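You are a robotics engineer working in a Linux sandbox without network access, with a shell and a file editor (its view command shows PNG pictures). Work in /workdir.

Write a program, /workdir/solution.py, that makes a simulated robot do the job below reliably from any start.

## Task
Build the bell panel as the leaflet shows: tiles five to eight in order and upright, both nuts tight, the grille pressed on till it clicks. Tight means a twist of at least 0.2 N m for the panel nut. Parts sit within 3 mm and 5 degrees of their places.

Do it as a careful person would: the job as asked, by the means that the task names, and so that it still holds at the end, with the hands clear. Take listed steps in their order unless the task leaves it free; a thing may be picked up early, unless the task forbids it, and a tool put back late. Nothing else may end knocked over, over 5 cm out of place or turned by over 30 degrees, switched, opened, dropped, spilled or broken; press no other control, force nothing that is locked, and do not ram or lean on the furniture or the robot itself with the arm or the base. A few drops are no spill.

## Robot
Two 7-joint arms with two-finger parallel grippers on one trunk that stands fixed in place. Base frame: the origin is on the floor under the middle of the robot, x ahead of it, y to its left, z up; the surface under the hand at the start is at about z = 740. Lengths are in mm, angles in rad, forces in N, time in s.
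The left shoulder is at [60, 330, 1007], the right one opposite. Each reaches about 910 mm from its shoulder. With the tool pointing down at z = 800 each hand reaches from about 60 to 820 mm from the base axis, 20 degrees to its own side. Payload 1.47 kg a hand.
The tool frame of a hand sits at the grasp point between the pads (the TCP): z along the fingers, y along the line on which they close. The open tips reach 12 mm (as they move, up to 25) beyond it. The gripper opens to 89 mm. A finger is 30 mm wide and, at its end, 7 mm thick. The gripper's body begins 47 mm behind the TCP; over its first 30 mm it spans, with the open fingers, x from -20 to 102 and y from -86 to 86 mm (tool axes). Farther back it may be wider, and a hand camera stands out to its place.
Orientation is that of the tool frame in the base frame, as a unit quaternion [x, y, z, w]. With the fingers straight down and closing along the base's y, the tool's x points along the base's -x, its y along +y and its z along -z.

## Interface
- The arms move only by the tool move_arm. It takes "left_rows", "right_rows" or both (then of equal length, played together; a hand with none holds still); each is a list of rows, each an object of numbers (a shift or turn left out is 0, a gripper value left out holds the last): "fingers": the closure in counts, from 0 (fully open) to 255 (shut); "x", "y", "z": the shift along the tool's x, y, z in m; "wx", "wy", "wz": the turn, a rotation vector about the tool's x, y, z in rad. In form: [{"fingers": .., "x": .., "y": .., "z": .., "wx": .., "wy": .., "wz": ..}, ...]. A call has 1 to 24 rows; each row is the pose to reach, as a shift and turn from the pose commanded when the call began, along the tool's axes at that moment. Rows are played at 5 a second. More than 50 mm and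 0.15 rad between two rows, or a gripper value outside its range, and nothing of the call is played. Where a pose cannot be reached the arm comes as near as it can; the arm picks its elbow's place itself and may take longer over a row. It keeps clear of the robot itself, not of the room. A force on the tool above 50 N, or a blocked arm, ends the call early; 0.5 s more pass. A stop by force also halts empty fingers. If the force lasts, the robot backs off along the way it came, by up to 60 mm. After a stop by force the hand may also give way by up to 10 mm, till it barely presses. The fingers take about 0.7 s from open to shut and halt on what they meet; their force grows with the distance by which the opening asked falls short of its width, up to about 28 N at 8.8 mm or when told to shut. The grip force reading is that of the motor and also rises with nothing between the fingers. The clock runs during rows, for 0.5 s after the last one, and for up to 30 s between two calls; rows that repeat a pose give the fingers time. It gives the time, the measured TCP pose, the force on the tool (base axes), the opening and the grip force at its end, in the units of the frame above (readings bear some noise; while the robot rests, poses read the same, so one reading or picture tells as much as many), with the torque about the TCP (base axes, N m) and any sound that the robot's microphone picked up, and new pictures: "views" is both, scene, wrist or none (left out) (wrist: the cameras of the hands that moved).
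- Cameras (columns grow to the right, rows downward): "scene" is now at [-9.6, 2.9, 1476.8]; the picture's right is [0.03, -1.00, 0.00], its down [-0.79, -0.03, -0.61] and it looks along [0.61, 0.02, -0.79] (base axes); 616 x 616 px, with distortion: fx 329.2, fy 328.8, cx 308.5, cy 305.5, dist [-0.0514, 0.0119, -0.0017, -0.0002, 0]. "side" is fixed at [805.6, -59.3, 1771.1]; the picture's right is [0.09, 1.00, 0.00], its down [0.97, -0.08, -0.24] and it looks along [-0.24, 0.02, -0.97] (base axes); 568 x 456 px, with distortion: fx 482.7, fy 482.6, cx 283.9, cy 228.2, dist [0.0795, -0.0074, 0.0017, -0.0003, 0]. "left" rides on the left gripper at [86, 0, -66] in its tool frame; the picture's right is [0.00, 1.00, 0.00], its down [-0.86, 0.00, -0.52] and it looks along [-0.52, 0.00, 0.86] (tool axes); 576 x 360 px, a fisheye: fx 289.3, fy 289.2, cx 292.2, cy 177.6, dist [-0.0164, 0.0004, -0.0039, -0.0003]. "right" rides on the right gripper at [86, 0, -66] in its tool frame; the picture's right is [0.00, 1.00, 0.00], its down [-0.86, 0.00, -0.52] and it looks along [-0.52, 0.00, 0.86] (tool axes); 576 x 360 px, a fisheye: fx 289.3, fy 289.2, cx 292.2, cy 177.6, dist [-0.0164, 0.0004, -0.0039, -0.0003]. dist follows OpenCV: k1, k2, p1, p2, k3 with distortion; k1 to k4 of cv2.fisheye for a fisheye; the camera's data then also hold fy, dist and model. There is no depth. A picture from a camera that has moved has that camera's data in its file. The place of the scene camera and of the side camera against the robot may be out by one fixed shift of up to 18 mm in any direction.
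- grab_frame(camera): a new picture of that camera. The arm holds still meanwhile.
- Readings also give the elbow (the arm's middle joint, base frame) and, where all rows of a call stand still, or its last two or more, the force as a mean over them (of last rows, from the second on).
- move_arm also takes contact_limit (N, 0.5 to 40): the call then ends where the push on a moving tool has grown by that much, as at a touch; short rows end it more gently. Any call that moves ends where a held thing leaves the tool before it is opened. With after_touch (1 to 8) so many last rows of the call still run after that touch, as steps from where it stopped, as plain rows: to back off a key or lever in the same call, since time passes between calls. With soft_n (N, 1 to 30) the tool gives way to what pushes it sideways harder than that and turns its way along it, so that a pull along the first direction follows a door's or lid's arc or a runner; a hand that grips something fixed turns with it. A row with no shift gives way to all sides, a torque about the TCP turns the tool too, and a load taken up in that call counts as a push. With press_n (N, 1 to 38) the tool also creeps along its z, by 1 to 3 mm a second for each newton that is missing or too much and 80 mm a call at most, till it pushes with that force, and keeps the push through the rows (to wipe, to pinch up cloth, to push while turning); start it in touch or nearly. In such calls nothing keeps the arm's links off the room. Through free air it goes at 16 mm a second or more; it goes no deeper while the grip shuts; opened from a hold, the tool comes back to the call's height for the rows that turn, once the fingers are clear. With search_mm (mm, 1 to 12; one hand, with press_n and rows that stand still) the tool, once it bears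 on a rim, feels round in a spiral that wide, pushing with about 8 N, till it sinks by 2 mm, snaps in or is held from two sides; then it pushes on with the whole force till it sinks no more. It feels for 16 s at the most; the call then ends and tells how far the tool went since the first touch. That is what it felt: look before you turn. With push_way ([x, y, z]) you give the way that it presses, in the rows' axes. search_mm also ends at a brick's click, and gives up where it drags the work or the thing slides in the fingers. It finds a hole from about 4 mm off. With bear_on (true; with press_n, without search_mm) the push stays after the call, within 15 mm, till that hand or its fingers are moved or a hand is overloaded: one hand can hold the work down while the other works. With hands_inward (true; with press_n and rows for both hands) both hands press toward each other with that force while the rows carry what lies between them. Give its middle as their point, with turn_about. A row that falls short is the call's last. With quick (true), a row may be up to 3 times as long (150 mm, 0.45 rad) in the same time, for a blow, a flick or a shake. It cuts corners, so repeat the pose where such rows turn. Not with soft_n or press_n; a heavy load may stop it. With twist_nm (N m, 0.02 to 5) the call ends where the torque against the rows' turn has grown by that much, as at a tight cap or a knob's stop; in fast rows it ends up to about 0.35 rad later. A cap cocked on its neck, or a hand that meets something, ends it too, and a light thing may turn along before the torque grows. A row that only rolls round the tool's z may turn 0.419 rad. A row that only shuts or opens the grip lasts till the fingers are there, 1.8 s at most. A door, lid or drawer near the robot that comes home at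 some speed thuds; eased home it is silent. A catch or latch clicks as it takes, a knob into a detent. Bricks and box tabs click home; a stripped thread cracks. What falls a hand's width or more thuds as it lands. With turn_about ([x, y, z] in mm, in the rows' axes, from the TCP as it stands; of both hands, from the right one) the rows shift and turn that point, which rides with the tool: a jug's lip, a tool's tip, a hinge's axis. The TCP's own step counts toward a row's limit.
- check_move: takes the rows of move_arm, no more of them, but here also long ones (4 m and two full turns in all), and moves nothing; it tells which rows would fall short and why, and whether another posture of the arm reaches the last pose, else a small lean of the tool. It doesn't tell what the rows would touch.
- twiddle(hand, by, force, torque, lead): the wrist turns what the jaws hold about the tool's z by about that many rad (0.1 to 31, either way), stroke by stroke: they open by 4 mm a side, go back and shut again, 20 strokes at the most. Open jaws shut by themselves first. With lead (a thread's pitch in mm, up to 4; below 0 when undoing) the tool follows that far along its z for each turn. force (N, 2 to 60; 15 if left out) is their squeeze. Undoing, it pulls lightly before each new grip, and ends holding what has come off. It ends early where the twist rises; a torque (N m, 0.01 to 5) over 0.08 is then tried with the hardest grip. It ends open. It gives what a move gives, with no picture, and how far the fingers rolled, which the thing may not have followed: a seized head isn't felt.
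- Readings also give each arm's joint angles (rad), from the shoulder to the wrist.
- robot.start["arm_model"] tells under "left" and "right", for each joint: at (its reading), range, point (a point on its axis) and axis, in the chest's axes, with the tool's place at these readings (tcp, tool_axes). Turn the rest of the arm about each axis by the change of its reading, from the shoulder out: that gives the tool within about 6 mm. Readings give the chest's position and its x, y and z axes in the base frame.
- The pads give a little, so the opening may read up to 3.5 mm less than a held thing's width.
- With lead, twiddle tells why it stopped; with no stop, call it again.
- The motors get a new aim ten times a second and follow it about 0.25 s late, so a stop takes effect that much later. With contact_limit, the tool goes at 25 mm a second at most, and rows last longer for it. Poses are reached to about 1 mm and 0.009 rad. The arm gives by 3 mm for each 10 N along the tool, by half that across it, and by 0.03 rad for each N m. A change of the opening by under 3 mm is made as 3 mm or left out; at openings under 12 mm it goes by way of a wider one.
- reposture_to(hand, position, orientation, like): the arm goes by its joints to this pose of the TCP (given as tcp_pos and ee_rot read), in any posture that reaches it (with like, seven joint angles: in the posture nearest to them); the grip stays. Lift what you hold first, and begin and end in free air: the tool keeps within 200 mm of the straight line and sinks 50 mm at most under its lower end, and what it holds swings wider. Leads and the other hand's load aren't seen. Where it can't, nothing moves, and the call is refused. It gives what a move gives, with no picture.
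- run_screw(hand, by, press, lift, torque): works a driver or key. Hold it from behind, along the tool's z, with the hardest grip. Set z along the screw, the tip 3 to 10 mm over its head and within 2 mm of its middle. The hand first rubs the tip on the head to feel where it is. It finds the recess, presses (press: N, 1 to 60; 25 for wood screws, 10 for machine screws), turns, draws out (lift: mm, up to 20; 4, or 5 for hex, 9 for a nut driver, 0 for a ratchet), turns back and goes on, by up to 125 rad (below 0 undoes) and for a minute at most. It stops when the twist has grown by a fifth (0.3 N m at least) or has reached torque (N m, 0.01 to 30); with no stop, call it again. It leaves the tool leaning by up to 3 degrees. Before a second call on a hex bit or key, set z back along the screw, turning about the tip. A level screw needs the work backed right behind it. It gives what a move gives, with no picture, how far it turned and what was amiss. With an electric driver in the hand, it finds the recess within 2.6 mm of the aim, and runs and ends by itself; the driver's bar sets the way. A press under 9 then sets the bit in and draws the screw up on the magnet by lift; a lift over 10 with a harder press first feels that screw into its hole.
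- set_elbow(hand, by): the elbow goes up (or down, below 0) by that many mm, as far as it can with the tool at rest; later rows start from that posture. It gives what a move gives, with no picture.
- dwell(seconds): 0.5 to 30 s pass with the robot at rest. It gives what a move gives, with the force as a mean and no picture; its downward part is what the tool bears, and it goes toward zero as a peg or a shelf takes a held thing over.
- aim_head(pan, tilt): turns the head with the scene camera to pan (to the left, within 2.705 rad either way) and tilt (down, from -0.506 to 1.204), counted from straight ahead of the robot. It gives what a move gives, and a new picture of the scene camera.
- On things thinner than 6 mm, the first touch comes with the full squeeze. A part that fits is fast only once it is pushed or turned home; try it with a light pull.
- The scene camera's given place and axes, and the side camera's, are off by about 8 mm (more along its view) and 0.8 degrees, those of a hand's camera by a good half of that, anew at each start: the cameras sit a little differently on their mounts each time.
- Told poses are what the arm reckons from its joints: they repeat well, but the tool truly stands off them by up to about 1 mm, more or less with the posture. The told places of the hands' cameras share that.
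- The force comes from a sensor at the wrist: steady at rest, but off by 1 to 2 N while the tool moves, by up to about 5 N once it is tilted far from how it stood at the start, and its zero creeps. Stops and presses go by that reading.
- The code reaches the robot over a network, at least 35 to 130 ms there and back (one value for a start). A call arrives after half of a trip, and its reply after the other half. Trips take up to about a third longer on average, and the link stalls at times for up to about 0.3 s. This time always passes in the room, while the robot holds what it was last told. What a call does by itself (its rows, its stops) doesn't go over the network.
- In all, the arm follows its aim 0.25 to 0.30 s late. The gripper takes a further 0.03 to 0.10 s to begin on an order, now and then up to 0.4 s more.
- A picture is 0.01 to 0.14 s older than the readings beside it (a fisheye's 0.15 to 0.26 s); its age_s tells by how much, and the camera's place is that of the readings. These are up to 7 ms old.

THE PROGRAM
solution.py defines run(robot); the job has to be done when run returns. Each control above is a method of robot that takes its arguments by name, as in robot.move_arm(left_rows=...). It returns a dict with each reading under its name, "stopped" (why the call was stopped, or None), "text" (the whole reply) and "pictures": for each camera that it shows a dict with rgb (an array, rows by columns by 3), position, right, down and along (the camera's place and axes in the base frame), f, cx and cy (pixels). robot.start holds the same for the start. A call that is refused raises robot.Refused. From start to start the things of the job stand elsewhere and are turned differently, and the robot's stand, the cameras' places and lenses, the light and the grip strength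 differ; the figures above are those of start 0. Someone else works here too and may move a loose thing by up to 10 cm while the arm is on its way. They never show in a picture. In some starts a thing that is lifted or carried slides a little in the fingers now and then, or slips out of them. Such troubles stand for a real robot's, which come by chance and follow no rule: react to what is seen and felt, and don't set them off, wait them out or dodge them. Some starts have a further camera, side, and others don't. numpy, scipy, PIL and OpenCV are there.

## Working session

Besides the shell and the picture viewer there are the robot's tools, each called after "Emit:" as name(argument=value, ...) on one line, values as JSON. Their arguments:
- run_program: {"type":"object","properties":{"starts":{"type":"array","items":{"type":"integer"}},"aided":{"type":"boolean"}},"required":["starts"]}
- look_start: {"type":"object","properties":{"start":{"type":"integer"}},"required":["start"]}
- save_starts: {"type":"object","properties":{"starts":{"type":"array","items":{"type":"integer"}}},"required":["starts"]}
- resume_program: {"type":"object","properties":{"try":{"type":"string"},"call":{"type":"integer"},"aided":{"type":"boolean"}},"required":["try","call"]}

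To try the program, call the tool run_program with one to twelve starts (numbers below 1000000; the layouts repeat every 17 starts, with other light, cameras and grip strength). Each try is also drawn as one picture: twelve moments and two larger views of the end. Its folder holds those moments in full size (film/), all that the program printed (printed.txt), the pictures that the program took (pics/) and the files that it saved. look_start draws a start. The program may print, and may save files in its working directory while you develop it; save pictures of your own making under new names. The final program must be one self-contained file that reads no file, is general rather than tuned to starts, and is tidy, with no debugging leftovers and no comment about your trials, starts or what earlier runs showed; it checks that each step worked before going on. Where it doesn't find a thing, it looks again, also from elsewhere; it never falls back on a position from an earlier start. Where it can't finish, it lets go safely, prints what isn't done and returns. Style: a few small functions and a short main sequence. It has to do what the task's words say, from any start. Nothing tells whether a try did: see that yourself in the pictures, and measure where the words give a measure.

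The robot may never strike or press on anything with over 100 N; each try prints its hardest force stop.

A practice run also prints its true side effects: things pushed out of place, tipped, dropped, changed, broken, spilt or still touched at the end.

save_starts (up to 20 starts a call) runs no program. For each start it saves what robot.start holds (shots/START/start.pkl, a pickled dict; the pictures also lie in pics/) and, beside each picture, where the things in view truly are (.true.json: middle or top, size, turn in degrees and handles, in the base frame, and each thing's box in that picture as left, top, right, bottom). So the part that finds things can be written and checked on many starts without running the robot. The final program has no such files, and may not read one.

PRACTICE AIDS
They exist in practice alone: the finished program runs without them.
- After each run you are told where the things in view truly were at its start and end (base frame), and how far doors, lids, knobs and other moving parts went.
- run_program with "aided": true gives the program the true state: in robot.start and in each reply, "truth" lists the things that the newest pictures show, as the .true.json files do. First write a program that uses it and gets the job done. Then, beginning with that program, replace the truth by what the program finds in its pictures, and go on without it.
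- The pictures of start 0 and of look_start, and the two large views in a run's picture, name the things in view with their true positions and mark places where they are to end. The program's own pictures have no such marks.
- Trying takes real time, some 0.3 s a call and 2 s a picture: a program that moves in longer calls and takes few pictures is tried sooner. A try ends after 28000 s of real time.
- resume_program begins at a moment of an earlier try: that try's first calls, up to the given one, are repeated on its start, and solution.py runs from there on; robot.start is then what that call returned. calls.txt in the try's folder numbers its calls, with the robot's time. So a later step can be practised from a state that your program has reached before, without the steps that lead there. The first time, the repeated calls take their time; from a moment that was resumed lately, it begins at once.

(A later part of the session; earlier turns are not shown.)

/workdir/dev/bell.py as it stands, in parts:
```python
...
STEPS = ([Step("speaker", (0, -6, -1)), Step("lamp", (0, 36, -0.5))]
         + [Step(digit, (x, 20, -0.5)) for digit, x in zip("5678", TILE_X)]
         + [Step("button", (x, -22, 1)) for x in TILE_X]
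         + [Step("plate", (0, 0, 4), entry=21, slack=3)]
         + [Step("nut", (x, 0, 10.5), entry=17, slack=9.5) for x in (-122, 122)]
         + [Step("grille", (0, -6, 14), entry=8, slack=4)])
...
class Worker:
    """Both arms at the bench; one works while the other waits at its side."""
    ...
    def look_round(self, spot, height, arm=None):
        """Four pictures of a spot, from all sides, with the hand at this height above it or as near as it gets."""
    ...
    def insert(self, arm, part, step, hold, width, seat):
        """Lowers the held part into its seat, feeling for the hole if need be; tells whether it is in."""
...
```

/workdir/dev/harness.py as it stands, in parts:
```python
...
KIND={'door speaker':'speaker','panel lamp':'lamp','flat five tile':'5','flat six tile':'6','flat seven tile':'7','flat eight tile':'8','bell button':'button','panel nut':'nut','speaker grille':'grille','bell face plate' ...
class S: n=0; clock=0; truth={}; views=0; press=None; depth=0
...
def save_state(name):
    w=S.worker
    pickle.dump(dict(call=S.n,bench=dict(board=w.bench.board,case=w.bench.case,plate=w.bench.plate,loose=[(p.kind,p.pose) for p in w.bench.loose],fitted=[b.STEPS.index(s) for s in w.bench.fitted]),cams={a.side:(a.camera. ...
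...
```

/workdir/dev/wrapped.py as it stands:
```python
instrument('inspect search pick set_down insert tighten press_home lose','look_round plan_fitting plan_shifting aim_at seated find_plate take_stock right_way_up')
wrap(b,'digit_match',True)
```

View /workdir/pics/a.png

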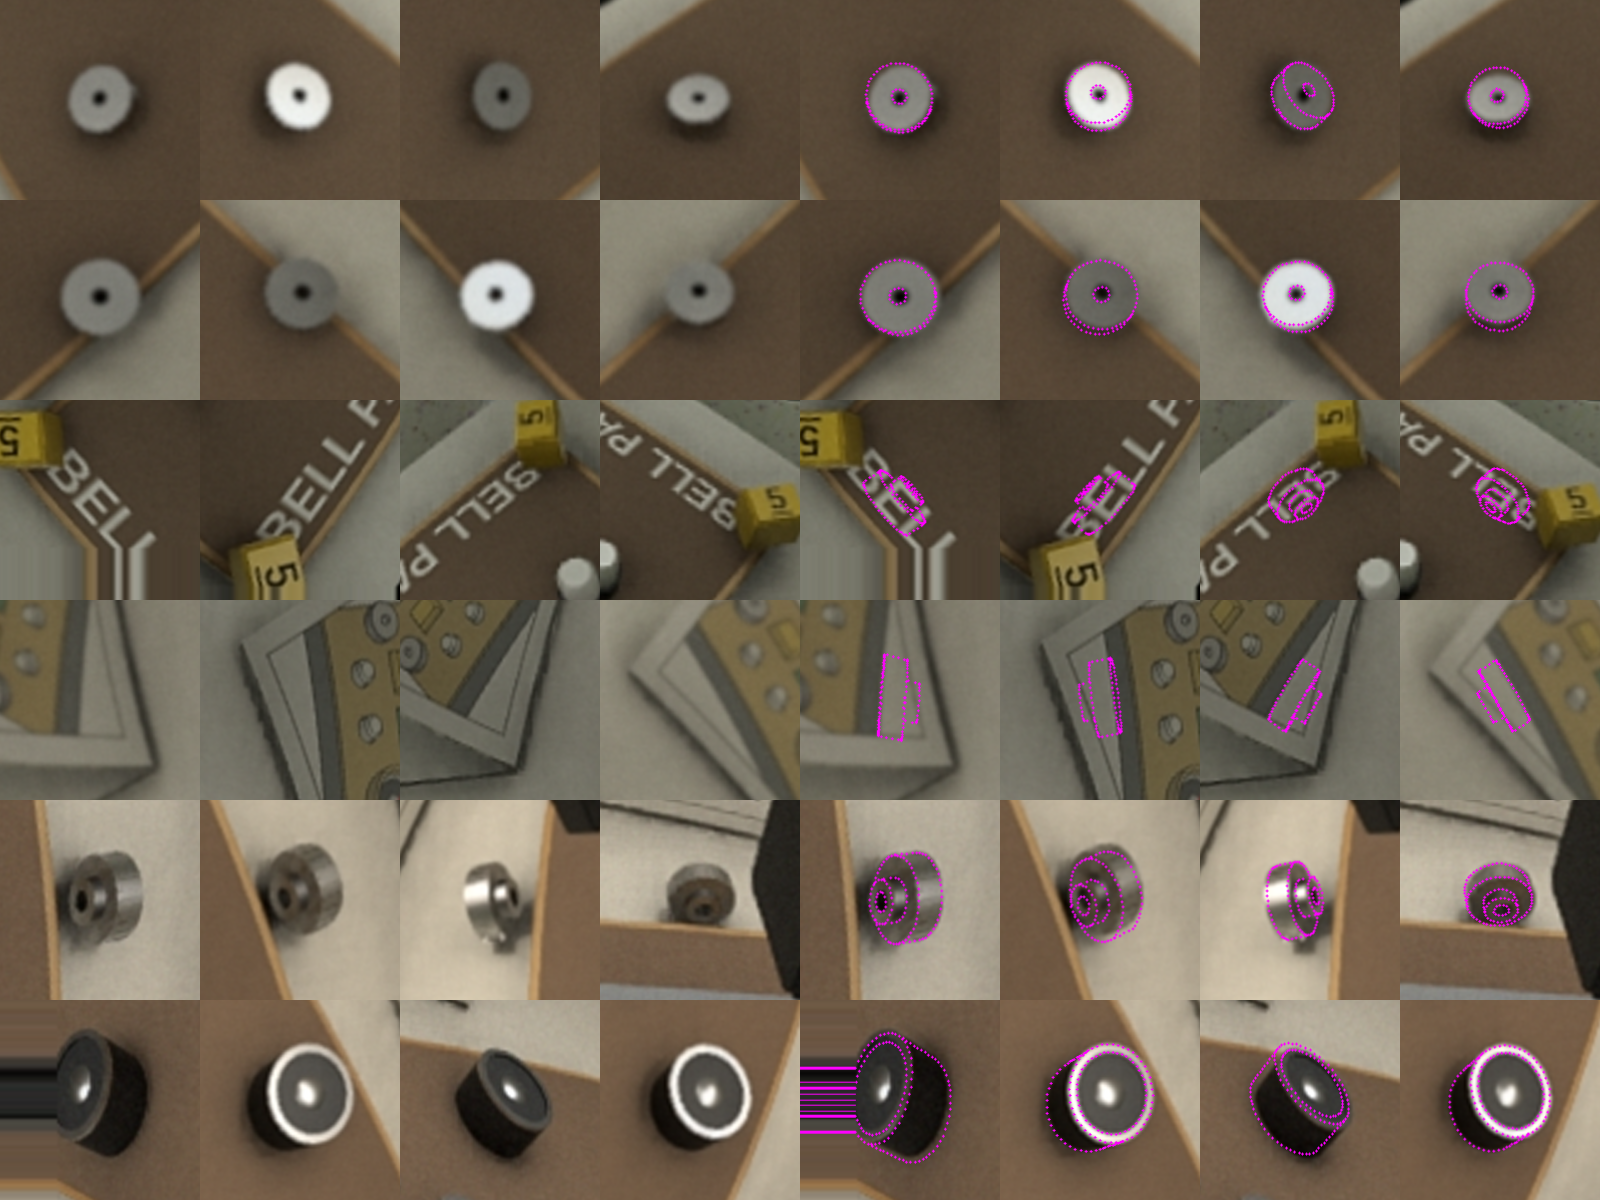

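```bash
cd /workdir && cat > solution.py <<'EOF'
import sys; sys.path.insert(0,'/workdir/dev')
import harness
from harness import b,S,np,pr,pickle
def run(robot):
    seen={}
    tt=harness.take_truth
    def t2(r):
        tt(r)
        for t in S.truth:
            if 'centre' in t: seen[t['name'],tuple(np.round(np.array(t['centre'])/3))]=t
    harness.take_truth=t2
    b.Worker.take_stock=lambda *a:None
    def do(s,step):
        if step is not b.STEPS[0]: return
        harness.save_state('00'); groups=[]
        for t in sorted(seen.values(),key=lambda t:t['centre'][1]):
            k=harness.KIND[t['name']]
            if k in b.PARTS and (k not in '5678' or t['tilt']):
                V=s.look_round(np.array(t['centre']),832); groups.append((k,t,[v.number for v in V]))
        pickle.dump(groups,open('groups.pkl','wb'))
    b.Worker.do=do
    harness.run(robot)
EOF
```

```text
(no output)
```

Emit:
run_program(starts=[22,23,24,25,26,27,28,29,30,31,32,33], aided=true)

```text
start 22: the program ran to its end; ended at 251 s after 148 calls; force stops 0; side effects: none; picture: runs/014_start22/film.png
truly, at the start (base frame, mm): door speaker middle [749.0, -246.0, 759.0], turned 19.0 degrees; panel lamp middle [635.0, -318.0, 752.0], turned -175.0 degrees; flat five tile middle [486.0, 249.0, 763.0], turned -40.0 degrees; bell button middle [576.0, 396.0, 765.0], turned 22.0 degrees; flat six tile middle [390.0, 294.0, 750.0], turned 66.0 degrees; bell button middle [644.0, 399.0, 765.0], turned -180.0 degrees; flat seven tile middle [512.0, 381.0, 763.0], turned 82.0 degrees; bell button middle [556.0, 246.0, 765.0], turned 64.0 degrees; flat eight tile middle [731.0, -64.0, 763.0], turned -75.0 degrees; bell button middle [693.0, 336.0,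 765.0], turned -96.0 degrees; bell face plate middle [485.0, 50.0, 768.0], turned -90.0 degrees; panel nut middle [733.0, -122.0, 758.0], turned 166.0 degrees; panel nut middle [410.0, -287.0, 749.0], turned -110.0 degrees; speaker grille middle [490.0, -217.0, 758.0], turned -61.0 degrees; brown work board middle [580.0, 50.0, 750.0], turned -90.0 degrees; bell panel case middle [635.0, 50.0, 774.0], turned -90.0 degrees
truly, at the end (base frame, mm): door speaker middle [749.0, -246.0, 759.0], turned 19.0 degrees; panel lamp middle [635.0, -318.0, 752.0], turned -175.0 degrees; flat five tile middle [486.0, 249.0, 763.0], turned -40.0 degrees; bell button middle [576.0, 396.0, 765.0], turned 22.0 degrees; flat six tile middle [390.0, 294.0, 750.0], turned 66.0 degrees; bell button middle [644.0, 399.0, 765.0], turned -180.0 degrees; flat seven tile middle [512.0, 381.0, 763.0], turned 82.0 degrees; bell button middle [556.0, 246.0, 765.0], turned 64.0 degrees; flat eight tile middle [731.0, -64.0, 763.0], turned -75.0 degrees; bell button middle [693.0, 336.0, 765.0], turned -96.0 degrees; bell face plate middle [485.0, 50.0, 768.0], turned -90.0 degrees; panel nut middle [733.0, -122.0, 758.0], turned 166.0 degrees; panel nut middle [410.0, -287.0, 749.0], turned -110.0 degrees; speaker grille middle [490.0, -217.0, 758.0], turned -61.0 degrees; letter box lock of flat 8 middle [342.0, -560.0, 990.0], turned to 0.0 degrees (shut 0.0, open 90.0); letter box lock of flat 6 middle [342.0, -560.0, 1115.0], turned to 0.0 degrees (shut 0.0, open 90.0)
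truly, parts that move: letter box lock of flat 8 turns from 0 (shut) to 90 (open) degrees: 0 at the start, 0 to 0 on the way, 0 at the end; letter box lock of flat 6 turns from 0 (shut) to 90 (open) degrees: 0 at the start, 0 to 0 on the way, 0 at the end; letter box lock of flat 7 turns from 0 (shut) to 90 (open) degrees: 0 at the start, 0 to 0 on the way, 0 at the end; letter box door of flat 8 turns from 0 (shut) to 88 (open) degrees: 0 at the start, 0 to 0 on the way, 0 at the end; letter flap of flat 8 turns from 0 (shut) to 80 (open) degrees: -0 at the start, -0 to -0 on the way, -0 at the end; letter box door of flat 7 turns from 0 (shut) to 88 (open) degrees: 0 at the start, 0 to 0 on the way, 0 at the end

start 23: the program ran to its end; ended at 263 s after 148 calls; force stops 0; side effects: none; picture: runs/014_start23/film.png
truly, at the start (base frame, mm): door speaker middle [417.0, -211.0, 758.0], turned 158.0 degrees; panel lamp middle [597.0, -168.0, 763.0], turned -54.0 degrees; flat five tile middle [601.0, 524.0, 753.0], turned 159.0 degrees; bell button middle [553.0, 479.0, 765.0], turned -18.0 degrees; flat six tile middle [520.0, 321.0, 763.0], turned 39.0 degrees; bell button middle [328.0, 499.0, 749.0], turned -90.0 degrees; flat seven tile middle [670.0, 225.0, 763.0], turned 93.0 degrees; bell button middle [688.0, 463.0, 765.0], turned 35.0 degrees; flat eight tile middle [414.0, 428.0, 763.0], turned -68.0 degrees; bell button middle [569.0, 334.0, 765.0], turned 58.0 degrees; bell face plate middle [435.0, 150.0, 768.0], turned -90.0 degrees; panel nut middle [485.0, -152.0, 758.0], turned -173.0 degrees; panel nut middle [670.0, -3.0, 758.0], turned -135.0 degrees; speaker grille middle [506.0, -87.0, 758.0], turned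 19.0 degrees; bell panel case middle [585.0, 150.0, 774.0], turned -90.0 degrees; brown work board middle [530.0, 150.0, 750.0], turned -90.0 degrees
truly, at the end (base frame, mm): door speaker middle [417.0, -211.0, 758.0], turned 158.0 degrees; panel lamp middle [597.0, -168.0, 763.0], turned -54.0 degrees; flat five tile middle [601.0, 524.0, 753.0], turned 159.0 degrees; bell button middle [553.0, 479.0, 765.0], turned -18.0 degrees; flat six tile middle [520.0, 321.0, 763.0], turned 39.0 degrees; bell button middle [328.0, 499.0, 749.0], turned -90.0 degrees; flat seven tile middle [670.0, 225.0, 763.0], turned 93.0 degrees; bell button middle [688.0, 463.0, 765.0], turned 35.0 degrees; flat eight tile middle [414.0, 428.0, 763.0], turned -68.0 degrees; bell button middle [569.0, 334.0, 765.0], turned 58.0 degrees; bell face plate middle [435.0, 150.0, 768.0], turned -90.0 degrees; panel nut middle [485.0, -152.0, 758.0], turned -173.0 degrees; panel nut middle [670.0, -3.0, 758.0], turned -135.0 degrees; speaker grille middle [506.0, -87.0, 758.0], turned 19.0 degrees; letter box door of flat 8 middle [392.0, -446.0, 1007.0], turned to 0.0 degrees (shut 0.0, open 88.0); letter flap of flat 8 middle [392.0, -446.0, 1040.0], turned to -0.0 degrees (shut 0.0, open 80.0)
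truly, parts that move: letter box door of flat 8 turns from 0 (shut) to 88 (open) degrees: 0 at the start, 0 to 0 on the way, 0 at the end; letter box lock of flat 8 turns from 0 (shut) to 90 (open) degrees: 0 at the start, 0 to 0 on the way, 0 at the end; letter box lock of flat 7 turns from 0 (shut) to 90 (open) degrees: 0 at the start, 0 to 0 on the way, 0 at the end; letter box door of flat 7 turns from 0 (shut) to 88 (open) degrees: 0 at the start, 0 to 0 on the way, 0 at the end; letter flap of flat 8 turns from 0 (shut) to 80 (open) degrees: -0 at the start, -0 to -0 on the way, -0 at the end

start 24: the program ran to its end; ended at 253 s after 148 calls; force stops 0; side effects: none; picture: runs/014_start24/film.png
truly, at the start (base frame, mm): door speaker middle [507.0, -282.0, 763.0], turned 102.0 degrees; panel lamp middle [590.0, -368.0, 752.0], turned -14.0 degrees; flat five tile middle [538.0, 211.0, 763.0], turned 80.0 degrees; bell button middle [556.0, 326.0, 765.0], turned 58.0 degrees; flat six tile middle [393.0, 193.0, 763.0], turned 3.0 degrees; bell button middle [491.0, 243.0, 765.0], turned -34.0 degrees; flat seven tile middle [653.0, 385.0, 750.0], turned -10.0 degrees; bell button middle [443.0, 344.0, 765.0], turned -172.0 degrees; flat eight tile middle [471.0, 190.0, 763.0], turned 173.0 degrees; bell button middle [534.0, 167.0, 765.0], turned 142.0 degrees; bell face plate middle [435.0, 0.0, 768.0], turned -90.0 degrees; panel nut middle [561.0, -236.0, 758.0], turned 4.0 degrees; panel nut middle [487.0, -183.0, 758.0], turned 117.0 degrees; speaker grille middle [438.0, -355.0, 756.0], turned 95.0 degrees; brown work board middle [530.0, 0.0, 750.0], turned -90.0 degrees; bell panel case middle [585.0, 0.0, 774.0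], turned -90.0 degrees
truly, at the end (base frame, mm): door speaker middle [443.0, -229.0, 763.0], turned 94.0 degrees; panel lamp middle [590.0, -368.0, 752.0], turned -14.0 degrees; flat five tile middle [538.0, 211.0, 763.0], turned 80.0 degrees; bell button middle [556.0, 326.0, 765.0], turned 58.0 degrees; flat six tile middle [393.0, 193.0, 763.0], turned 3.0 degrees; bell button middle [491.0, 243.0, 765.0], turned -34.0 degrees; flat seven tile middle [653.0, 385.0, 750.0], turned -10.0 degrees; bell button middle [443.0, 344.0, 765.0], turned -172.0 degrees; flat eight tile middle [471.0, 190.0, 763.0], turned 173.0 degrees; bell button middle [534.0, 167.0, 765.0], turned 142.0 degrees; bell face plate middle [435.0, 0.0, 768.0], turned -90.0 degrees; panel nut middle [561.0, -236.0, 758.0], turned 4.0 degrees; panel nut middle [487.0, -183.0, 758.0], turned 117.0 degrees; speaker grille middle [438.0, -355.0, 756.0], turned 95.0 degrees; letter box door of flat 8 middle [392.0, -596.0, 1007.0], turned to 0.0 degrees (shut 0.0, open 88.0); letter flap of flat 8 middle [392.0, -596.0, 1040.0], turned to -0.0 degrees (shut 0.0, open 80.0)
truly, parts that move: letter box door of flat 8 turns from 0 (shut) to 88 (open) degrees: 0 at the start, 0 to 0 on the way, 0 at the end; letter flap of flat 8 turns from 0 (shut) to 80 (open) degrees: -0 at the start, -0 to -0 on the way, -0 at the end; letter box door of flat 7 turns from 0 (shut) to 88 (open) degrees: 0 at the start, 0 to 0 on the way, 0 at the end

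start 25: the program ran to its end; ended at 271 s after 157 calls; force stops 0; side effects: none; picture: runs/014_start25/film.png
truly, at the start (base frame, mm): door speaker middle [427.0, -187.0, 763.0], turned -163.0 degrees; panel lamp middle [620.0, -324.0, 746.0], turned 140.0 degrees; flat five tile middle [677.0, 431.0, 753.0], turned -85.0 degrees; bell button middle [583.0, 347.0, 765.0], turned -122.0 degrees; flat six tile middle [651.0, 321.0, 763.0], turned -40.0 degrees; bell button middle [708.0, -26.0, 765.0], turned 176.0 degrees; flat seven tile middle [764.0, 54.0, 753.0], turned -68.0 degrees; bell button middle [717.0, 301.0, 765.0], turned 41.0 degrees; flat eight tile middle [611.0, 267.0, 763.0], turned 28.0 degrees; bell button middle [532.0, 306.0, 765.0], turned -119.0 degrees; bell face plate middle [485.0, 50.0, 768.0], turned -90.0 degrees; panel nut middle [551.0, -128.0, 758.0], turned 117.0 degrees; panel nut middle [614.0, -183.0, 758.0], turned -75.0 degrees; speaker grille middle [750.0, -158.0, 755.0], turned 110.0 degrees; brown work board middle [580.0, 50.0, 750.0], turned -90.0 degrees; bell panel case middle [635.0, 50.0, 774.0], turned -90.0 degrees
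truly, at the end (base frame, mm): door speaker middle [427.0, -187.0, 763.0], turned -163.0 degrees; panel lamp middle [620.0, -324.0, 746.0], turned 140.0 degrees; flat five tile middle [677.0, 431.0, 753.0], turned -85.0 degrees; bell button middle [583.0, 347.0, 765.0], turned -122.0 degrees; flat six tile middle [651.0, 321.0, 763.0], turned -40.0 degrees; bell button middle [708.0, -26.0, 765.0], turned 176.0 degrees; flat seven tile middle [764.0, 54.0, 753.0], turned -68.0 degrees; bell button middle [717.0, 301.0, 765.0], turned 41.0 degrees; flat eight tile middle [611.0, 267.0, 763.0], turned 28.0 degrees; bell button middle [532.0, 306.0, 765.0], turned -119.0 degrees; bell face plate middle [485.0, 50.0, 768.0], turned -90.0 degrees; panel nut middle [551.0, -128.0, 758.0], turned 117.0 degrees; panel nut middle [614.0, -183.0, 758.0], turned -75.0 degrees; speaker grille middle [750.0, -158.0, 755.0], turned 110.0 degrees; letter box lock of flat 8 middle [342.0, -560.0, 990.0], turned to 0.0 degrees (shut 0.0, open 90.0); letter box door of flat 8 middle [442.0, -546.0, 1007.0], turned to 0.0 degrees (shut 0.0, open 88.0)
truly, parts that move: letter box door of flat 8 turns from 0 (shut) to 88 (open) degrees: 0 at the start, 0 to 0 on the way, 0 at the end; letter flap of flat 8 turns from 0 (shut) to 80 (open) degrees: -0 at the start, -0 to -0 on the way, -0 at the end; letter box lock of flat 8 turns from 0 (shut) to 90 (open) degrees: 0 at the start, 0 to 0 on the way, 0 at the end; letter box lock of flat 7 turns from 0 (shut) to 90 (open) degrees: 0 at the start, 0 to 0 on the way, 0 at the end; letter box door of flat 7 turns from 0 (shut) to 88 (open) degrees: 0 at the start, 0 to 0 on the way, 0 at the end; letter box door of flat 6 turns from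 0 (shut) to 88 (open) degrees: 0 at the start, 0 to 0 on the way, 0 at the end

start 26: the program ran to its end; ended at 236 s after 139 calls; force stops 0; side effects: none; picture: runs/014_start26/film.png
truly, at the start (base frame, mm): door speaker middle [602.0, -31.0, 763.0], turned 61.0 degrees; panel lamp middle [476.0, -166.0, 763.0], turned 85.0 degrees; flat five tile middle [502.0, 354.0, 763.0], turned 7.0 degrees; bell button middle [461.0, 470.0, 765.0], turned 95.0 degrees; flat six tile middle [325.0, 439.0, 763.0], turned 2.0 degrees; bell button middle [524.0, 530.0, 750.0], turned 178.0 degrees; flat seven tile middle [400.0, 341.0, 763.0], turned -76.0 degrees; bell button middle [577.0, 487.0, 765.0], turned 30.0 degrees; flat eight tile middle [631.0, 82.0, 763.0], turned 5.0 degrees; bell button middle [553.0, 313.0, 765.0], turned -174.0 degrees; bell face plate middle [385.0, 150.0, 768.0], turned -90.0 degrees; panel nut middle [498.0, -31.0, 758.0], turned 86.0 degrees; panel nut middle [627.0, 27.0, 758.0], turned 88.0 degrees; speaker grille middle [335.0, -193.0, 755.0], turned 157.0 degrees; bell panel case middle [535.0, 150.0, 774.0], turned -90.0 degrees; brown work board middle [480.0, 150.0, 750.0], turned -90.0 degrees
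truly, at the end (base frame, mm): door speaker middle [602.0, -31.0, 763.0], turned 61.0 degrees; panel lamp middle [476.0, -166.0, 763.0], turned 85.0 degrees; flat five tile middle [502.0, 354.0, 763.0], turned 7.0 degrees; bell button middle [461.0, 470.0, 765.0], turned 95.0 degrees; flat six tile middle [325.0, 439.0, 763.0], turned 2.0 degrees; bell button middle [524.0, 530.0, 750.0], turned 178.0 degrees; flat seven tile middle [400.0, 341.0, 763.0], turned -76.0 degrees; bell button middle [577.0, 487.0, 765.0], turned 30.0 degrees; flat eight tile middle [631.0, 82.0, 763.0], turned 5.0 degrees; bell button middle [553.0, 313.0, 765.0], turned -174.0 degrees; bell face plate middle [385.0, 150.0, 768.0], turned -90.0 degrees; panel nut middle [498.0, -31.0, 758.0], turned 86.0 degrees; panel nut middle [627.0, 27.0, 758.0], turned 88.0 degrees; speaker grille middle [335.0, -193.0, 755.0], turned 157.0 degrees; letter box door of flat 8 middle [342.0, -446.0, 1007.0], turned to 0.0 degrees (shut 0.0, open 88.0); letter flap of flat 8 middle [342.0, -446.0, 1040.0], turned to -0.0 degrees (shut 0.0, open 80.0)
truly, parts that move: letter box door of flat 8 turns from 0 (shut) to 88 (open) degrees: 0 at the start, 0 to 0 on the way, 0 at the end; letter flap of flat 8 turns from 0 (shut) to 80 (open) degrees: -0 at the start, -0 to -0 on the way, -0 at the end; letter box lock of flat 7 turns from 0 (shut) to 90 (open) degrees: 0 at the start, 0 to 0 on the way, 0 at the end

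start 27: the program ran to its end; ended at 255 s after 148 calls; force stops 0; side effects: none; picture: runs/014_start27/film.png
truly, at the start (base frame, mm): door speaker middle [577.0, -67.0, 763.0], turned 54.0 degrees; panel lamp middle [440.0, -295.0, 763.0], turned -4.0 degrees; flat five tile middle [605.0, 429.0, 753.0], turned -110.0 degrees; bell button middle [440.0, 437.0, 749.0], turned 42.0 degrees; flat six tile middle [493.0, 351.0, 763.0], turned -107.0 degrees; bell button middle [574.0, 271.0, 765.0], turned 5.0 degrees; flat seven tile middle [378.0, 272.0, 763.0], turned 105.0 degrees; bell button middle [453.0, 264.0, 765.0], turned -133.0 degrees; flat eight tile middle [587.0, 359.0, 763.0], turned -1.0 degrees; bell button middle [321.0, 215.0, 765.0], turned 178.0 degrees; bell face plate middle [335.0, 50.0, 768.0], turned -90.0 degrees; panel nut middle [292.0, -262.0, 758.0], turned -161.0 degrees; panel nut middle [368.0, -198.0, 758.0], turned 95.0 degrees; speaker grille middle [268.0, -174.0, 758.0], turned 1.0 degrees; bell panel case middle [485.0, 50.0, 774.0], turned -90.0 degrees; brown work board middle [430.0, 50.0, 750.0], turned -90.0 degrees
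truly, at the end (base frame, mm): door speaker middle [577.0, -67.0, 763.0], turned 54.0 degrees; panel lamp middle [440.0, -295.0, 763.0], turned -4.0 degrees; flat five tile middle [605.0, 429.0, 753.0], turned -110.0 degrees; bell button middle [440.0, 437.0, 749.0], turned 42.0 degrees; flat six tile middle [493.0, 351.0, 763.0], turned -107.0 degrees; bell button middle [574.0, 271.0, 765.0], turned 5.0 degrees; flat seven tile middle [378.0, 272.0, 763.0], turned 105.0 degrees; bell button middle [453.0, 264.0, 765.0], turned -133.0 degrees; flat eight tile middle [587.0, 359.0, 763.0], turned -1.0 degrees; bell button middle [321.0, 215.0, 765.0], turned 178.0 degrees; bell face plate middle [335.0, 50.0, 768.0], turned -90.0 degrees; panel nut middle [292.0, -262.0, 758.0], turned -161.0 degrees; panel nut middle [343.0, -272.0, 758.0], turned 96.0 degrees; speaker grille middle [268.0, -174.0, 758.0], turned 1.0 degrees; letter box door of flat 8 middle [292.0, -546.0, 1007.0], turned to 0.0 degrees (shut 0.0, open 88.0); letter flap of flat 8 middle [292.0, -546.0, 1040.0], turned to -0.0 degrees (shut 0.0, open 80.0)
truly, parts that move: letter box door of flat 7 turns from 0 (shut) to 88 (open) degrees: 0 at the start, 0 to 0 on the way, 0 at the end; letter flap of flat 7 turns from 0 (shut) to 80 (open) degrees: -0 at the start, -0 to -0 on the way, -0 at the end; letter box door of flat 8 turns from 0 (shut) to 88 (open) degrees: 0 at the start, 0 to 0 on the way, 0 at the end; letter flap of flat 8 turns from 0 (shut) to 80 (open) degrees: -0 at the start, -0 to -0 on the way, -0 at the end

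start 28: the program ran to its end; ended at 231 s after 139 calls; force stops 0; side effects: none; picture: runs/014_start28/film.png
truly, at the start (base frame, mm): door speaker middle [686.0, -233.0, 763.0], turned 40.0 degrees; panel lamp middle [553.0, -320.0, 746.0], turned 49.0 degrees; flat five tile middle [596.0, 229.0, 763.0], turned 105.0 degrees; bell button middle [495.0, 366.0, 765.0], turned -15.0 degrees; flat six tile middle [679.0, 191.0, 763.0], turned -93.0 degrees; bell button middle [687.0, 64.0, 765.0], turned 148.0 degrees; flat seven tile middle [380.0, 362.0, 763.0], turned -156.0 degrees; bell button middle [675.0, 348.0, 765.0], turned 30.0 degrees; flat eight tile middle [442.0, 265.0, 763.0], turned 43.0 degrees; bell button middle [595.0, 295.0, 765.0], turned 98.0 degrees; bell face plate middle [435.0, 50.0, 768.0], turned -90.0 degrees; panel nut middle [680.0, -24.0, 758.0], turned -74.0 degrees; panel nut middle [422.0, -165.0, 758.0], turned -1.0 degrees; speaker grille middle [361.0, -246.0, 755.0], turned 101.0 degrees; brown work board middle [530.0, 50.0, 750.0], turned -90.0 degrees; bell panel case middle [585.0, 50.0, 774.0], turned -90.0 degrees
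truly, at the end (base frame, mm): door speaker middle [686.0, -233.0, 763.0], turned 40.0 degrees; panel lamp middle [553.0, -320.0, 746.0], turned 49.0 degrees; flat five tile middle [596.0, 229.0, 763.0], turned 105.0 degrees; bell button middle [495.0, 366.0, 765.0], turned -15.0 degrees; flat six tile middle [679.0, 191.0, 763.0], turned -93.0 degrees; bell button middle [687.0, 64.0, 765.0], turned 148.0 degrees; flat seven tile middle [380.0, 362.0, 763.0], turned -156.0 degrees; bell button middle [675.0, 348.0, 765.0], turned 30.0 degrees; flat eight tile middle [442.0, 265.0, 763.0], turned 43.0 degrees; bell button middle [595.0, 295.0, 765.0], turned 98.0 degrees; bell face plate middle [435.0, 50.0, 768.0], turned -90.0 degrees; panel nut middle [680.0, -24.0, 758.0], turned -74.0 degrees; panel nut middle [422.0, -165.0, 758.0], turned -1.0 degrees; speaker grille middle [361.0, -246.0, 755.0], turned 101.0 degrees; letter box door of flat 8 middle [392.0, -546.0, 1007.0], turned to 0.0 degrees (shut 0.0, open 88.0); letter box door of flat 6 middle [392.0, -546.0, 1132.0], turned to 0.0 degrees (shut 0.0, open 88.0)
truly, parts that move: letter box door of flat 8 turns from 0 (shut) to 88 (open) degrees: 0 at the start, 0 to 0 on the way, 0 at the end; letter box door of flat 6 turns from 0 (shut) to 88 (open) degrees: 0 at the start, 0 to 0 on the way, 0 at the end; letter box lock of flat 7 turns from 0 (shut) to 90 (open) degrees: 0 at the start, 0 to 0 on the way, 0 at the end; letter flap of flat 8 turns from 0 (shut) to 80 (open) degrees: -0 at the start, -0 to -0 on the way, -0 at the end; letter box door of flat 7 turns from 0 (shut) to 88 (open) degrees: 0 at the start, 0 to 0 on the way, 0 at the end

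start 29: the program ran to its end; ended at 237 s after 139 calls; force stops 0; side effects: none; picture: runs/014_start29/film.png
truly, at the start (base frame, mm): door speaker middle [577.0, -277.0, 763.0], turned 81.0 degrees; panel lamp middle [445.0, -279.0, 763.0], turned -49.0 degrees; flat five tile middle [358.0, 289.0, 763.0], turned -70.0 degrees; bell button middle [417.0, 322.0, 765.0], turned -132.0 degrees; flat six tile middle [573.0, 361.0, 763.0], turned 85.0 degrees; bell button middle [230.0, 378.0, 749.0], turned -42.0 degrees; flat seven tile middle [272.0, 301.0, 763.0], turned 140.0 degrees; bell button middle [543.0, 319.0, 765.0], turned -107.0 degrees; flat eight tile middle [572.0, 27.0, 763.0], turned -156.0 degrees; bell button middle [552.0, 239.0, 765.0], turned -137.0 degrees; bell face plate middle [335.0, 50.0, 768.0], turned -90.0 degrees; panel nut middle [303.0, -193.0, 758.0], turned 96.0 degrees; panel nut middle [483.0, -132.0, 758.0], turned 175.0 degrees; speaker grille middle [333.0, -264.0, 758.0], turned 156.0 degrees; bell panel case middle [485.0, 50.0, 774.0], turned -90.0 degrees; brown work board middle [430.0, 50.0, 750.0], turned -90.0 degrees
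truly, at the end (base frame, mm): door speaker middle [577.0, -277.0, 763.0], turned 81.0 degrees; panel lamp middle [445.0, -279.0, 763.0], turned -49.0 degrees; flat five tile middle [358.0, 289.0, 763.0], turned -70.0 degrees; bell button middle [417.0, 322.0, 765.0], turned -132.0 degrees; flat six tile middle [573.0, 361.0, 763.0], turned 85.0 degrees; bell button middle [230.0, 378.0, 749.0], turned -42.0 degrees; flat seven tile middle [272.0, 301.0, 763.0], turned 140.0 degrees; bell button middle [543.0, 319.0, 765.0], turned -107.0 degrees; flat eight tile middle [572.0, 27.0, 763.0], turned -156.0 degrees; bell button middle [552.0, 239.0, 765.0], turned -137.0 degrees; bell face plate middle [335.0, 50.0, 768.0], turned -90.0 degrees; panel nut middle [303.0, -193.0, 758.0], turned 96.0 degrees; panel nut middle [483.0, -132.0, 758.0], turned 175.0 degrees; speaker grille middle [333.0, -264.0, 758.0], turned 156.0 degrees; letter box door of flat 8 middle [292.0, -546.0, 1007.0], turned to 0.0 degrees (shut 0.0, open 88.0); letter flap of flat 8 middle [292.0, -546.0, 1040.0], turned to -0.0 degrees (shut 0.0, open 80.0)
truly, parts that move: letter box door of flat 7 turns from 0 (shut) to 88 (open) degrees: 0 at the start, 0 to 0 on the way, 0 at the end; letter box door of flat 8 turns from 0 (shut) to 88 (open) degrees: 0 at the start, 0 to 0 on the way, 0 at the end; letter box lock of flat 7 turns from 0 (shut) to 90 (open) degrees: 0 at the start, 0 to 0 on the way, 0 at the end; letter flap of flat 8 turns from 0 (shut) to 80 (open) degrees: -0 at the start, -0 to -0 on the way, -0 at the end

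start 30: the program ran to its end; ended at 254 s after 148 calls; force stops 0; side effects: none; picture: runs/014_start30/film.png
truly, at the start (base frame, mm): door speaker middle [559.0, -85.0, 763.0], turned 31.0 degrees; panel lamp middle [497.0, -189.0, 763.0], turned 2.0 degrees; flat five tile middle [346.0, 427.0, 763.0], turned -170.0 degrees; bell button middle [421.0, 435.0, 765.0], turned 63.0 degrees; flat six tile middle [459.0, 336.0, 763.0], turned -92.0 degrees; bell button middle [578.0, 221.0, 765.0], turned -85.0 degrees; flat seven tile middle [583.0, 446.0, 763.0], turned -127.0 degrees; bell button middle [484.0, 374.0, 765.0], turned -66.0 degrees; flat eight tile middle [242.0, 306.0, 753.0], turned 22.0 degrees; bell button middle [299.0, 487.0, 750.0], turned 0.0 degrees; bell face plate middle [335.0, 100.0, 768.0], turned -90.0 degrees; panel nut middle [367.0, -154.0, 758.0], turned -70.0 degrees; panel nut middle [308.0, -194.0, 758.0], turned 136.0 degrees; speaker grille middle [584.0, -239.0, 755.0], turned 115.0 degrees; bell panel case middle [485.0, 100.0, 774.0], turned -90.0 degrees; bell panel leaflet middle [756.0, 12.0, 873.0], turned -85.0 degrees
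truly, at the end (base frame, mm): door speaker middle [559.0, -85.0, 763.0], turned 31.0 degrees; panel lamp middle [497.0, -189.0, 763.0], turned 2.0 degrees; flat five tile middle [346.0, 427.0, 763.0], turned -170.0 degrees; bell button middle [421.0, 435.0, 765.0], turned 63.0 degrees; flat six tile middle [459.0, 336.0, 763.0], turned -92.0 degrees; bell button middle [578.0, 221.0, 765.0], turned -85.0 degrees; flat seven tile middle [583.0, 446.0, 763.0], turned -127.0 degrees; bell button middle [484.0, 374.0, 765.0], turned -66.0 degrees; flat eight tile middle [242.0, 306.0, 753.0], turned 22.0 degrees; bell button middle [299.0, 487.0, 750.0], turned 0.0 degrees; bell face plate middle [335.0, 100.0, 768.0], turned -90.0 degrees; panel nut middle [367.0, -154.0, 758.0], turned -70.0 degrees; panel nut middle [308.0, -194.0, 758.0], turned 136.0 degrees; speaker grille middle [584.0, -239.0, 755.0], turned 115.0 degrees; letter box door of flat 8 middle [292.0, -496.0, 1007.0], turned to 0.0 degrees (shut 0.0, open 88.0); letter flap of flat 8 middle [292.0, -496.0, 1040.0], turned to -0.0 degrees (shut 0.0, open 80.0)
truly, parts that move: letter box door of flat 8 turns from 0 (shut) to 88 (open) degrees: 0 at the start, 0 to 0 on the way, 0 at the end; letter flap of flat 8 turns from 0 (shut) to 80 (open) degrees: -0 at the start, -0 to -0 on the way, -0 at the end; letter box lock of flat 7 turns from 0 (shut) to 90 (open) degrees: 0 at the start, 0 to 0 on the way, 0 at the end; letter box door of flat 7 turns from 0 (shut) to 88 (open) degrees: 0 at the start, 0 to 0 on the way, 0 at the end

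start 31: the program ran to its end; ended at 264 s after 148 calls; force stops 0; side effects: none; picture: runs/014_start31/film.png
truly, at the start (base frame, mm): door speaker middle [415.0, -248.0, 763.0], turned 114.0 degrees; panel lamp middle [515.0, -385.0, 763.0], turned -147.0 degrees; flat five tile middle [375.0, 224.0, 763.0], turned -44.0 degrees; bell button middle [475.0, 342.0, 749.0], turned -179.0 degrees; flat six tile middle [371.0, 119.0, 763.0], turned -95.0 degrees; bell button middle [325.0, 172.0, 765.0], turned -41.0 degrees; flat seven tile middle [675.0, 92.0, 750.0], turned 83.0 degrees; bell button middle [519.0, 294.0, 765.0], turned 49.0 degrees; flat eight tile middle [454.0, 125.0, 763.0], turned -161.0 degrees; bell button middle [605.0, 295.0, 765.0], turned -8.0 degrees; bell face plate middle [385.0, -50.0, 768.0], turned -90.0 degrees; panel nut middle [357.0, -399.0, 758.0], turned 134.0 degrees; panel nut middle [424.0, -322.0, 758.0], turned -166.0 degrees; speaker grille middle [523.0, -265.0, 758.0], turned -15.0 degrees; bell panel case middle [535.0, -50.0, 774.0], turned -90.0 degrees; brown work board middle [480.0, -50.0, 750.0], turned -90.0 degrees
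truly, at the end (base frame, mm): door speaker middle [415.0, -248.0, 763.0], turned 114.0 degrees; panel lamp middle [515.0, -385.0, 763.0], turned -147.0 degrees; flat five tile middle [375.0, 224.0, 763.0], turned -44.0 degrees; bell button middle [475.0, 342.0, 749.0], turned -179.0 degrees; flat six tile middle [371.0, 119.0, 763.0], turned -95.0 degrees; bell button middle [325.0, 172.0, 765.0], turned -41.0 degrees; flat seven tile middle [675.0, 92.0, 750.0], turned 83.0 degrees; bell button middle [519.0, 294.0, 765.0], turned 49.0 degrees; flat eight tile middle [454.0, 125.0, 763.0], turned -161.0 degrees; bell button middle [605.0, 295.0, 765.0], turned -8.0 degrees; bell face plate middle [385.0, -50.0, 768.0], turned -90.0 degrees; panel nut middle [357.0, -399.0, 758.0], turned 134.0 degrees; panel nut middle [424.0, -322.0, 758.0], turned -166.0 degrees; speaker grille middle [523.0, -265.0, 758.0], turned -15.0 degrees; letter box door of flat 8 middle [342.0, -646.0, 1007.0], turned to 0.0 degrees (shut 0.0, open 88.0); letter flap of flat 8 middle [342.0, -646.0, 1040.0], turned to -0.0 degrees (shut 0.0, open 80.0)
truly, parts that move: letter box door of flat 8 turns from 0 (shut) to 88 (open) degrees: 0 at the start, 0 to 0 on the way, 0 at the end; letter box door of flat 6 turns from 0 (shut) to 88 (open) degrees: 0 at the start, 0 to 0 on the way, 0 at the end; letter flap of flat 8 turns from 0 (shut) to 80 (open) degrees: -0 at the start, -0 to -0 on the way, -0 at the end; letter box lock of flat 7 turns from 0 (shut) to 90 (open) degrees: 0 at the start, 0 to 0 on the way, 0 at the end

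start 32: the program ran to its end; ended at 240 s after 139 calls; force stops 0; side effects: none; picture: runs/014_start32/film.png
truly, at the start (base frame, mm): door speaker middle [736.0, 131.0, 763.0], turned -119.0 degrees; panel lamp middle [628.0, -221.0, 763.0], turned 144.0 degrees; flat five tile middle [479.0, 397.0, 763.0], turned 132.0 degrees; bell button middle [603.0, 397.0, 765.0], turned -81.0 degrees; flat six tile middle [715.0, 275.0, 763.0], turned -121.0 degrees; bell button middle [556.0, 274.0, 765.0], turned -18.0 degrees; flat seven tile middle [695.0, 349.0, 763.0], turned 159.0 degrees; bell button middle [468.0, 329.0, 765.0], turned 12.0 degrees; flat eight tile middle [470.0, 277.0, 763.0], turned 28.0 degrees; bell button middle [410.0, 370.0, 753.0], turned -6.0 degrees; bell face plate middle [485.0, 100.0, 768.0], turned -90.0 degrees; panel nut middle [440.0, -221.0, 758.0], turned -94.0 degrees; panel nut middle [505.0, -144.0, 758.0], turned -144.0 degrees; speaker grille middle [744.0, -20.0, 757.0], turned -101.0 degrees; brown work board middle [580.0, 100.0, 750.0], turned -90.0 degrees; bell panel case middle [635.0, 100.0, 774.0], turned -90.0 degrees
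truly, at the end (base frame, mm): door speaker middle [736.0, 131.0, 763.0], turned -119.0 degrees; panel lamp middle [628.0, -221.0, 763.0], turned 144.0 degrees; flat five tile middle [479.0, 397.0, 763.0], turned 132.0 degrees; bell button middle [603.0, 397.0, 765.0], turned -81.0 degrees; flat six tile middle [715.0, 275.0, 763.0], turned -121.0 degrees; bell button middle [556.0, 274.0, 765.0], turned -18.0 degrees; flat seven tile middle [695.0, 349.0, 763.0], turned 159.0 degrees; bell button middle [468.0, 329.0, 765.0], turned 12.0 degrees; flat eight tile middle [470.0, 277.0, 763.0], turned 28.0 degrees; bell button middle [410.0, 370.0, 753.0], turned -6.0 degrees; bell face plate middle [485.0, 100.0, 768.0], turned -90.0 degrees; panel nut middle [440.0, -221.0, 758.0], turned -94.0 degrees; panel nut middle [505.0, -144.0, 758.0], turned -144.0 degrees; speaker grille middle [744.0, -20.0, 757.0], turned -101.0 degrees; letter box lock of flat 8 middle [342.0, -510.0, 990.0], turned to 0.0 degrees (shut 0.0, open 90.0); letter box door of flat 8 middle [442.0, -496.0, 1007.0], turned to 0.0 degrees (shut 0.0, open 88.0)
truly, parts that move: letter box door of flat 8 turns from 0 (shut) to 88 (open) degrees: 0 at the start, 0 to 0 on the way, 0 at the end; letter flap of flat 8 turns from 0 (shut) to 80 (open) degrees: -0 at the start, -0 to -0 on the way, -0 at the end; letter box lock of flat 8 turns from 0 (shut) to 90 (open) degrees: 0 at the start, 0 to 0 on the way, 0 at the end; letter box lock of flat 7 turns from 0 (shut) to 90 (open) degrees: 0 at the start, 0 to 0 on the way, 0 at the end; letter box door of flat 7 turns from 0 (shut) to 88 (open) degrees: 0 at the start, 0 to 0 on the way, 0 at the end

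start 33: the program ran to its end; ended at 250 s after 139 calls; force stops 0; side effects: none; picture: runs/014_start33/film.png
truly, at the start (base frame, mm): door speaker middle [499.0, -290.0, 763.0], turned 177.0 degrees; panel lamp middle [654.0, -254.0, 763.0], turned 163.0 degrees; flat five tile middle [621.0, 331.0, 763.0], turned -113.0 degrees; bell button middle [604.0, 270.0, 765.0], turned -165.0 degrees; flat six tile middle [498.0, 303.0, 763.0], turned -67.0 degrees; bell button middle [410.0, 336.0, 753.0], turned 106.0 degrees; flat seven tile middle [453.0, 238.0, 763.0], turned 104.0 degrees; bell button middle [448.0, 174.0, 765.0], turned -13.0 degrees; flat eight tile middle [533.0, 170.0, 763.0], turned -55.0 degrees; bell button middle [708.0, 144.0, 765.0], turned -176.0 degrees; bell face plate middle [485.0, 0.0, 768.0], turned -90.0 degrees; panel nut middle [574.0, -198.0, 758.0], turned -25.0 degrees; panel nut middle [446.0, -221.0, 758.0], turned -26.0 degrees; speaker grille middle [743.0, -293.0, 757.0], turned -172.0 degrees; brown work board middle [580.0, 0.0, 750.0], turned -90.0 degrees; bell panel case middle [635.0, 0.0, 774.0], turned -90.0 degrees
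truly, at the end (base frame, mm): door speaker middle [499.0, -290.0, 763.0], turned 177.0 degrees; panel lamp middle [654.0, -254.0, 763.0], turned 163.0 degrees; flat five tile middle [621.0, 331.0, 763.0], turned -113.0 degrees; bell button middle [604.0, 270.0, 765.0], turned -165.0 degrees; flat six tile middle [498.0, 303.0, 763.0], turned -67.0 degrees; bell button middle [410.0, 336.0, 753.0], turned 106.0 degrees; flat seven tile middle [453.0, 238.0, 763.0], turned 104.0 degrees; bell button middle [448.0, 174.0, 765.0], turned -13.0 degrees; flat eight tile middle [533.0, 170.0, 763.0], turned -55.0 degrees; bell button middle [708.0, 144.0, 765.0], turned -176.0 degrees; bell face plate middle [485.0, 0.0, 768.0], turned -90.0 degrees; panel nut middle [574.0, -198.0, 758.0], turned -25.0 degrees; panel nut middle [446.0, -221.0, 758.0], turned -26.0 degrees; speaker grille middle [743.0, -293.0, 757.0], turned -172.0 degrees; letter box lock of flat 8 middle [342.0, -610.0, 990.0], turned to 0.0 degrees (shut 0.0, open 90.0); letter box door of flat 8 middle [442.0, -596.0, 1007.0], turned to 0.0 degrees (shut 0.0, open 88.0)
truly, parts that move: letter box door of flat 8 turns from 0 (shut) to 88 (open) degrees: 0 at the start, 0 to 0 on the way, 0 at the end; letter flap of flat 8 turns from 0 (shut) to 80 (open) degrees: -0 at the start, -0 to -0 on the way, -0 at the end; letter box lock of flat 7 turns from 0 (shut) to 90 (open) degrees: 0 at the start, 0 to 0 on the way, 0 at the end; letter box door of flat 7 turns from 0 (shut) to 88 (open) degrees: 0 at the start, 0 to 0 on the way, 0 at the end; letter box lock of flat 8 turns from 0 (shut) to 90 (open) degrees: 0 at the start, 0 to 0 on the way, 0 at the end
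```

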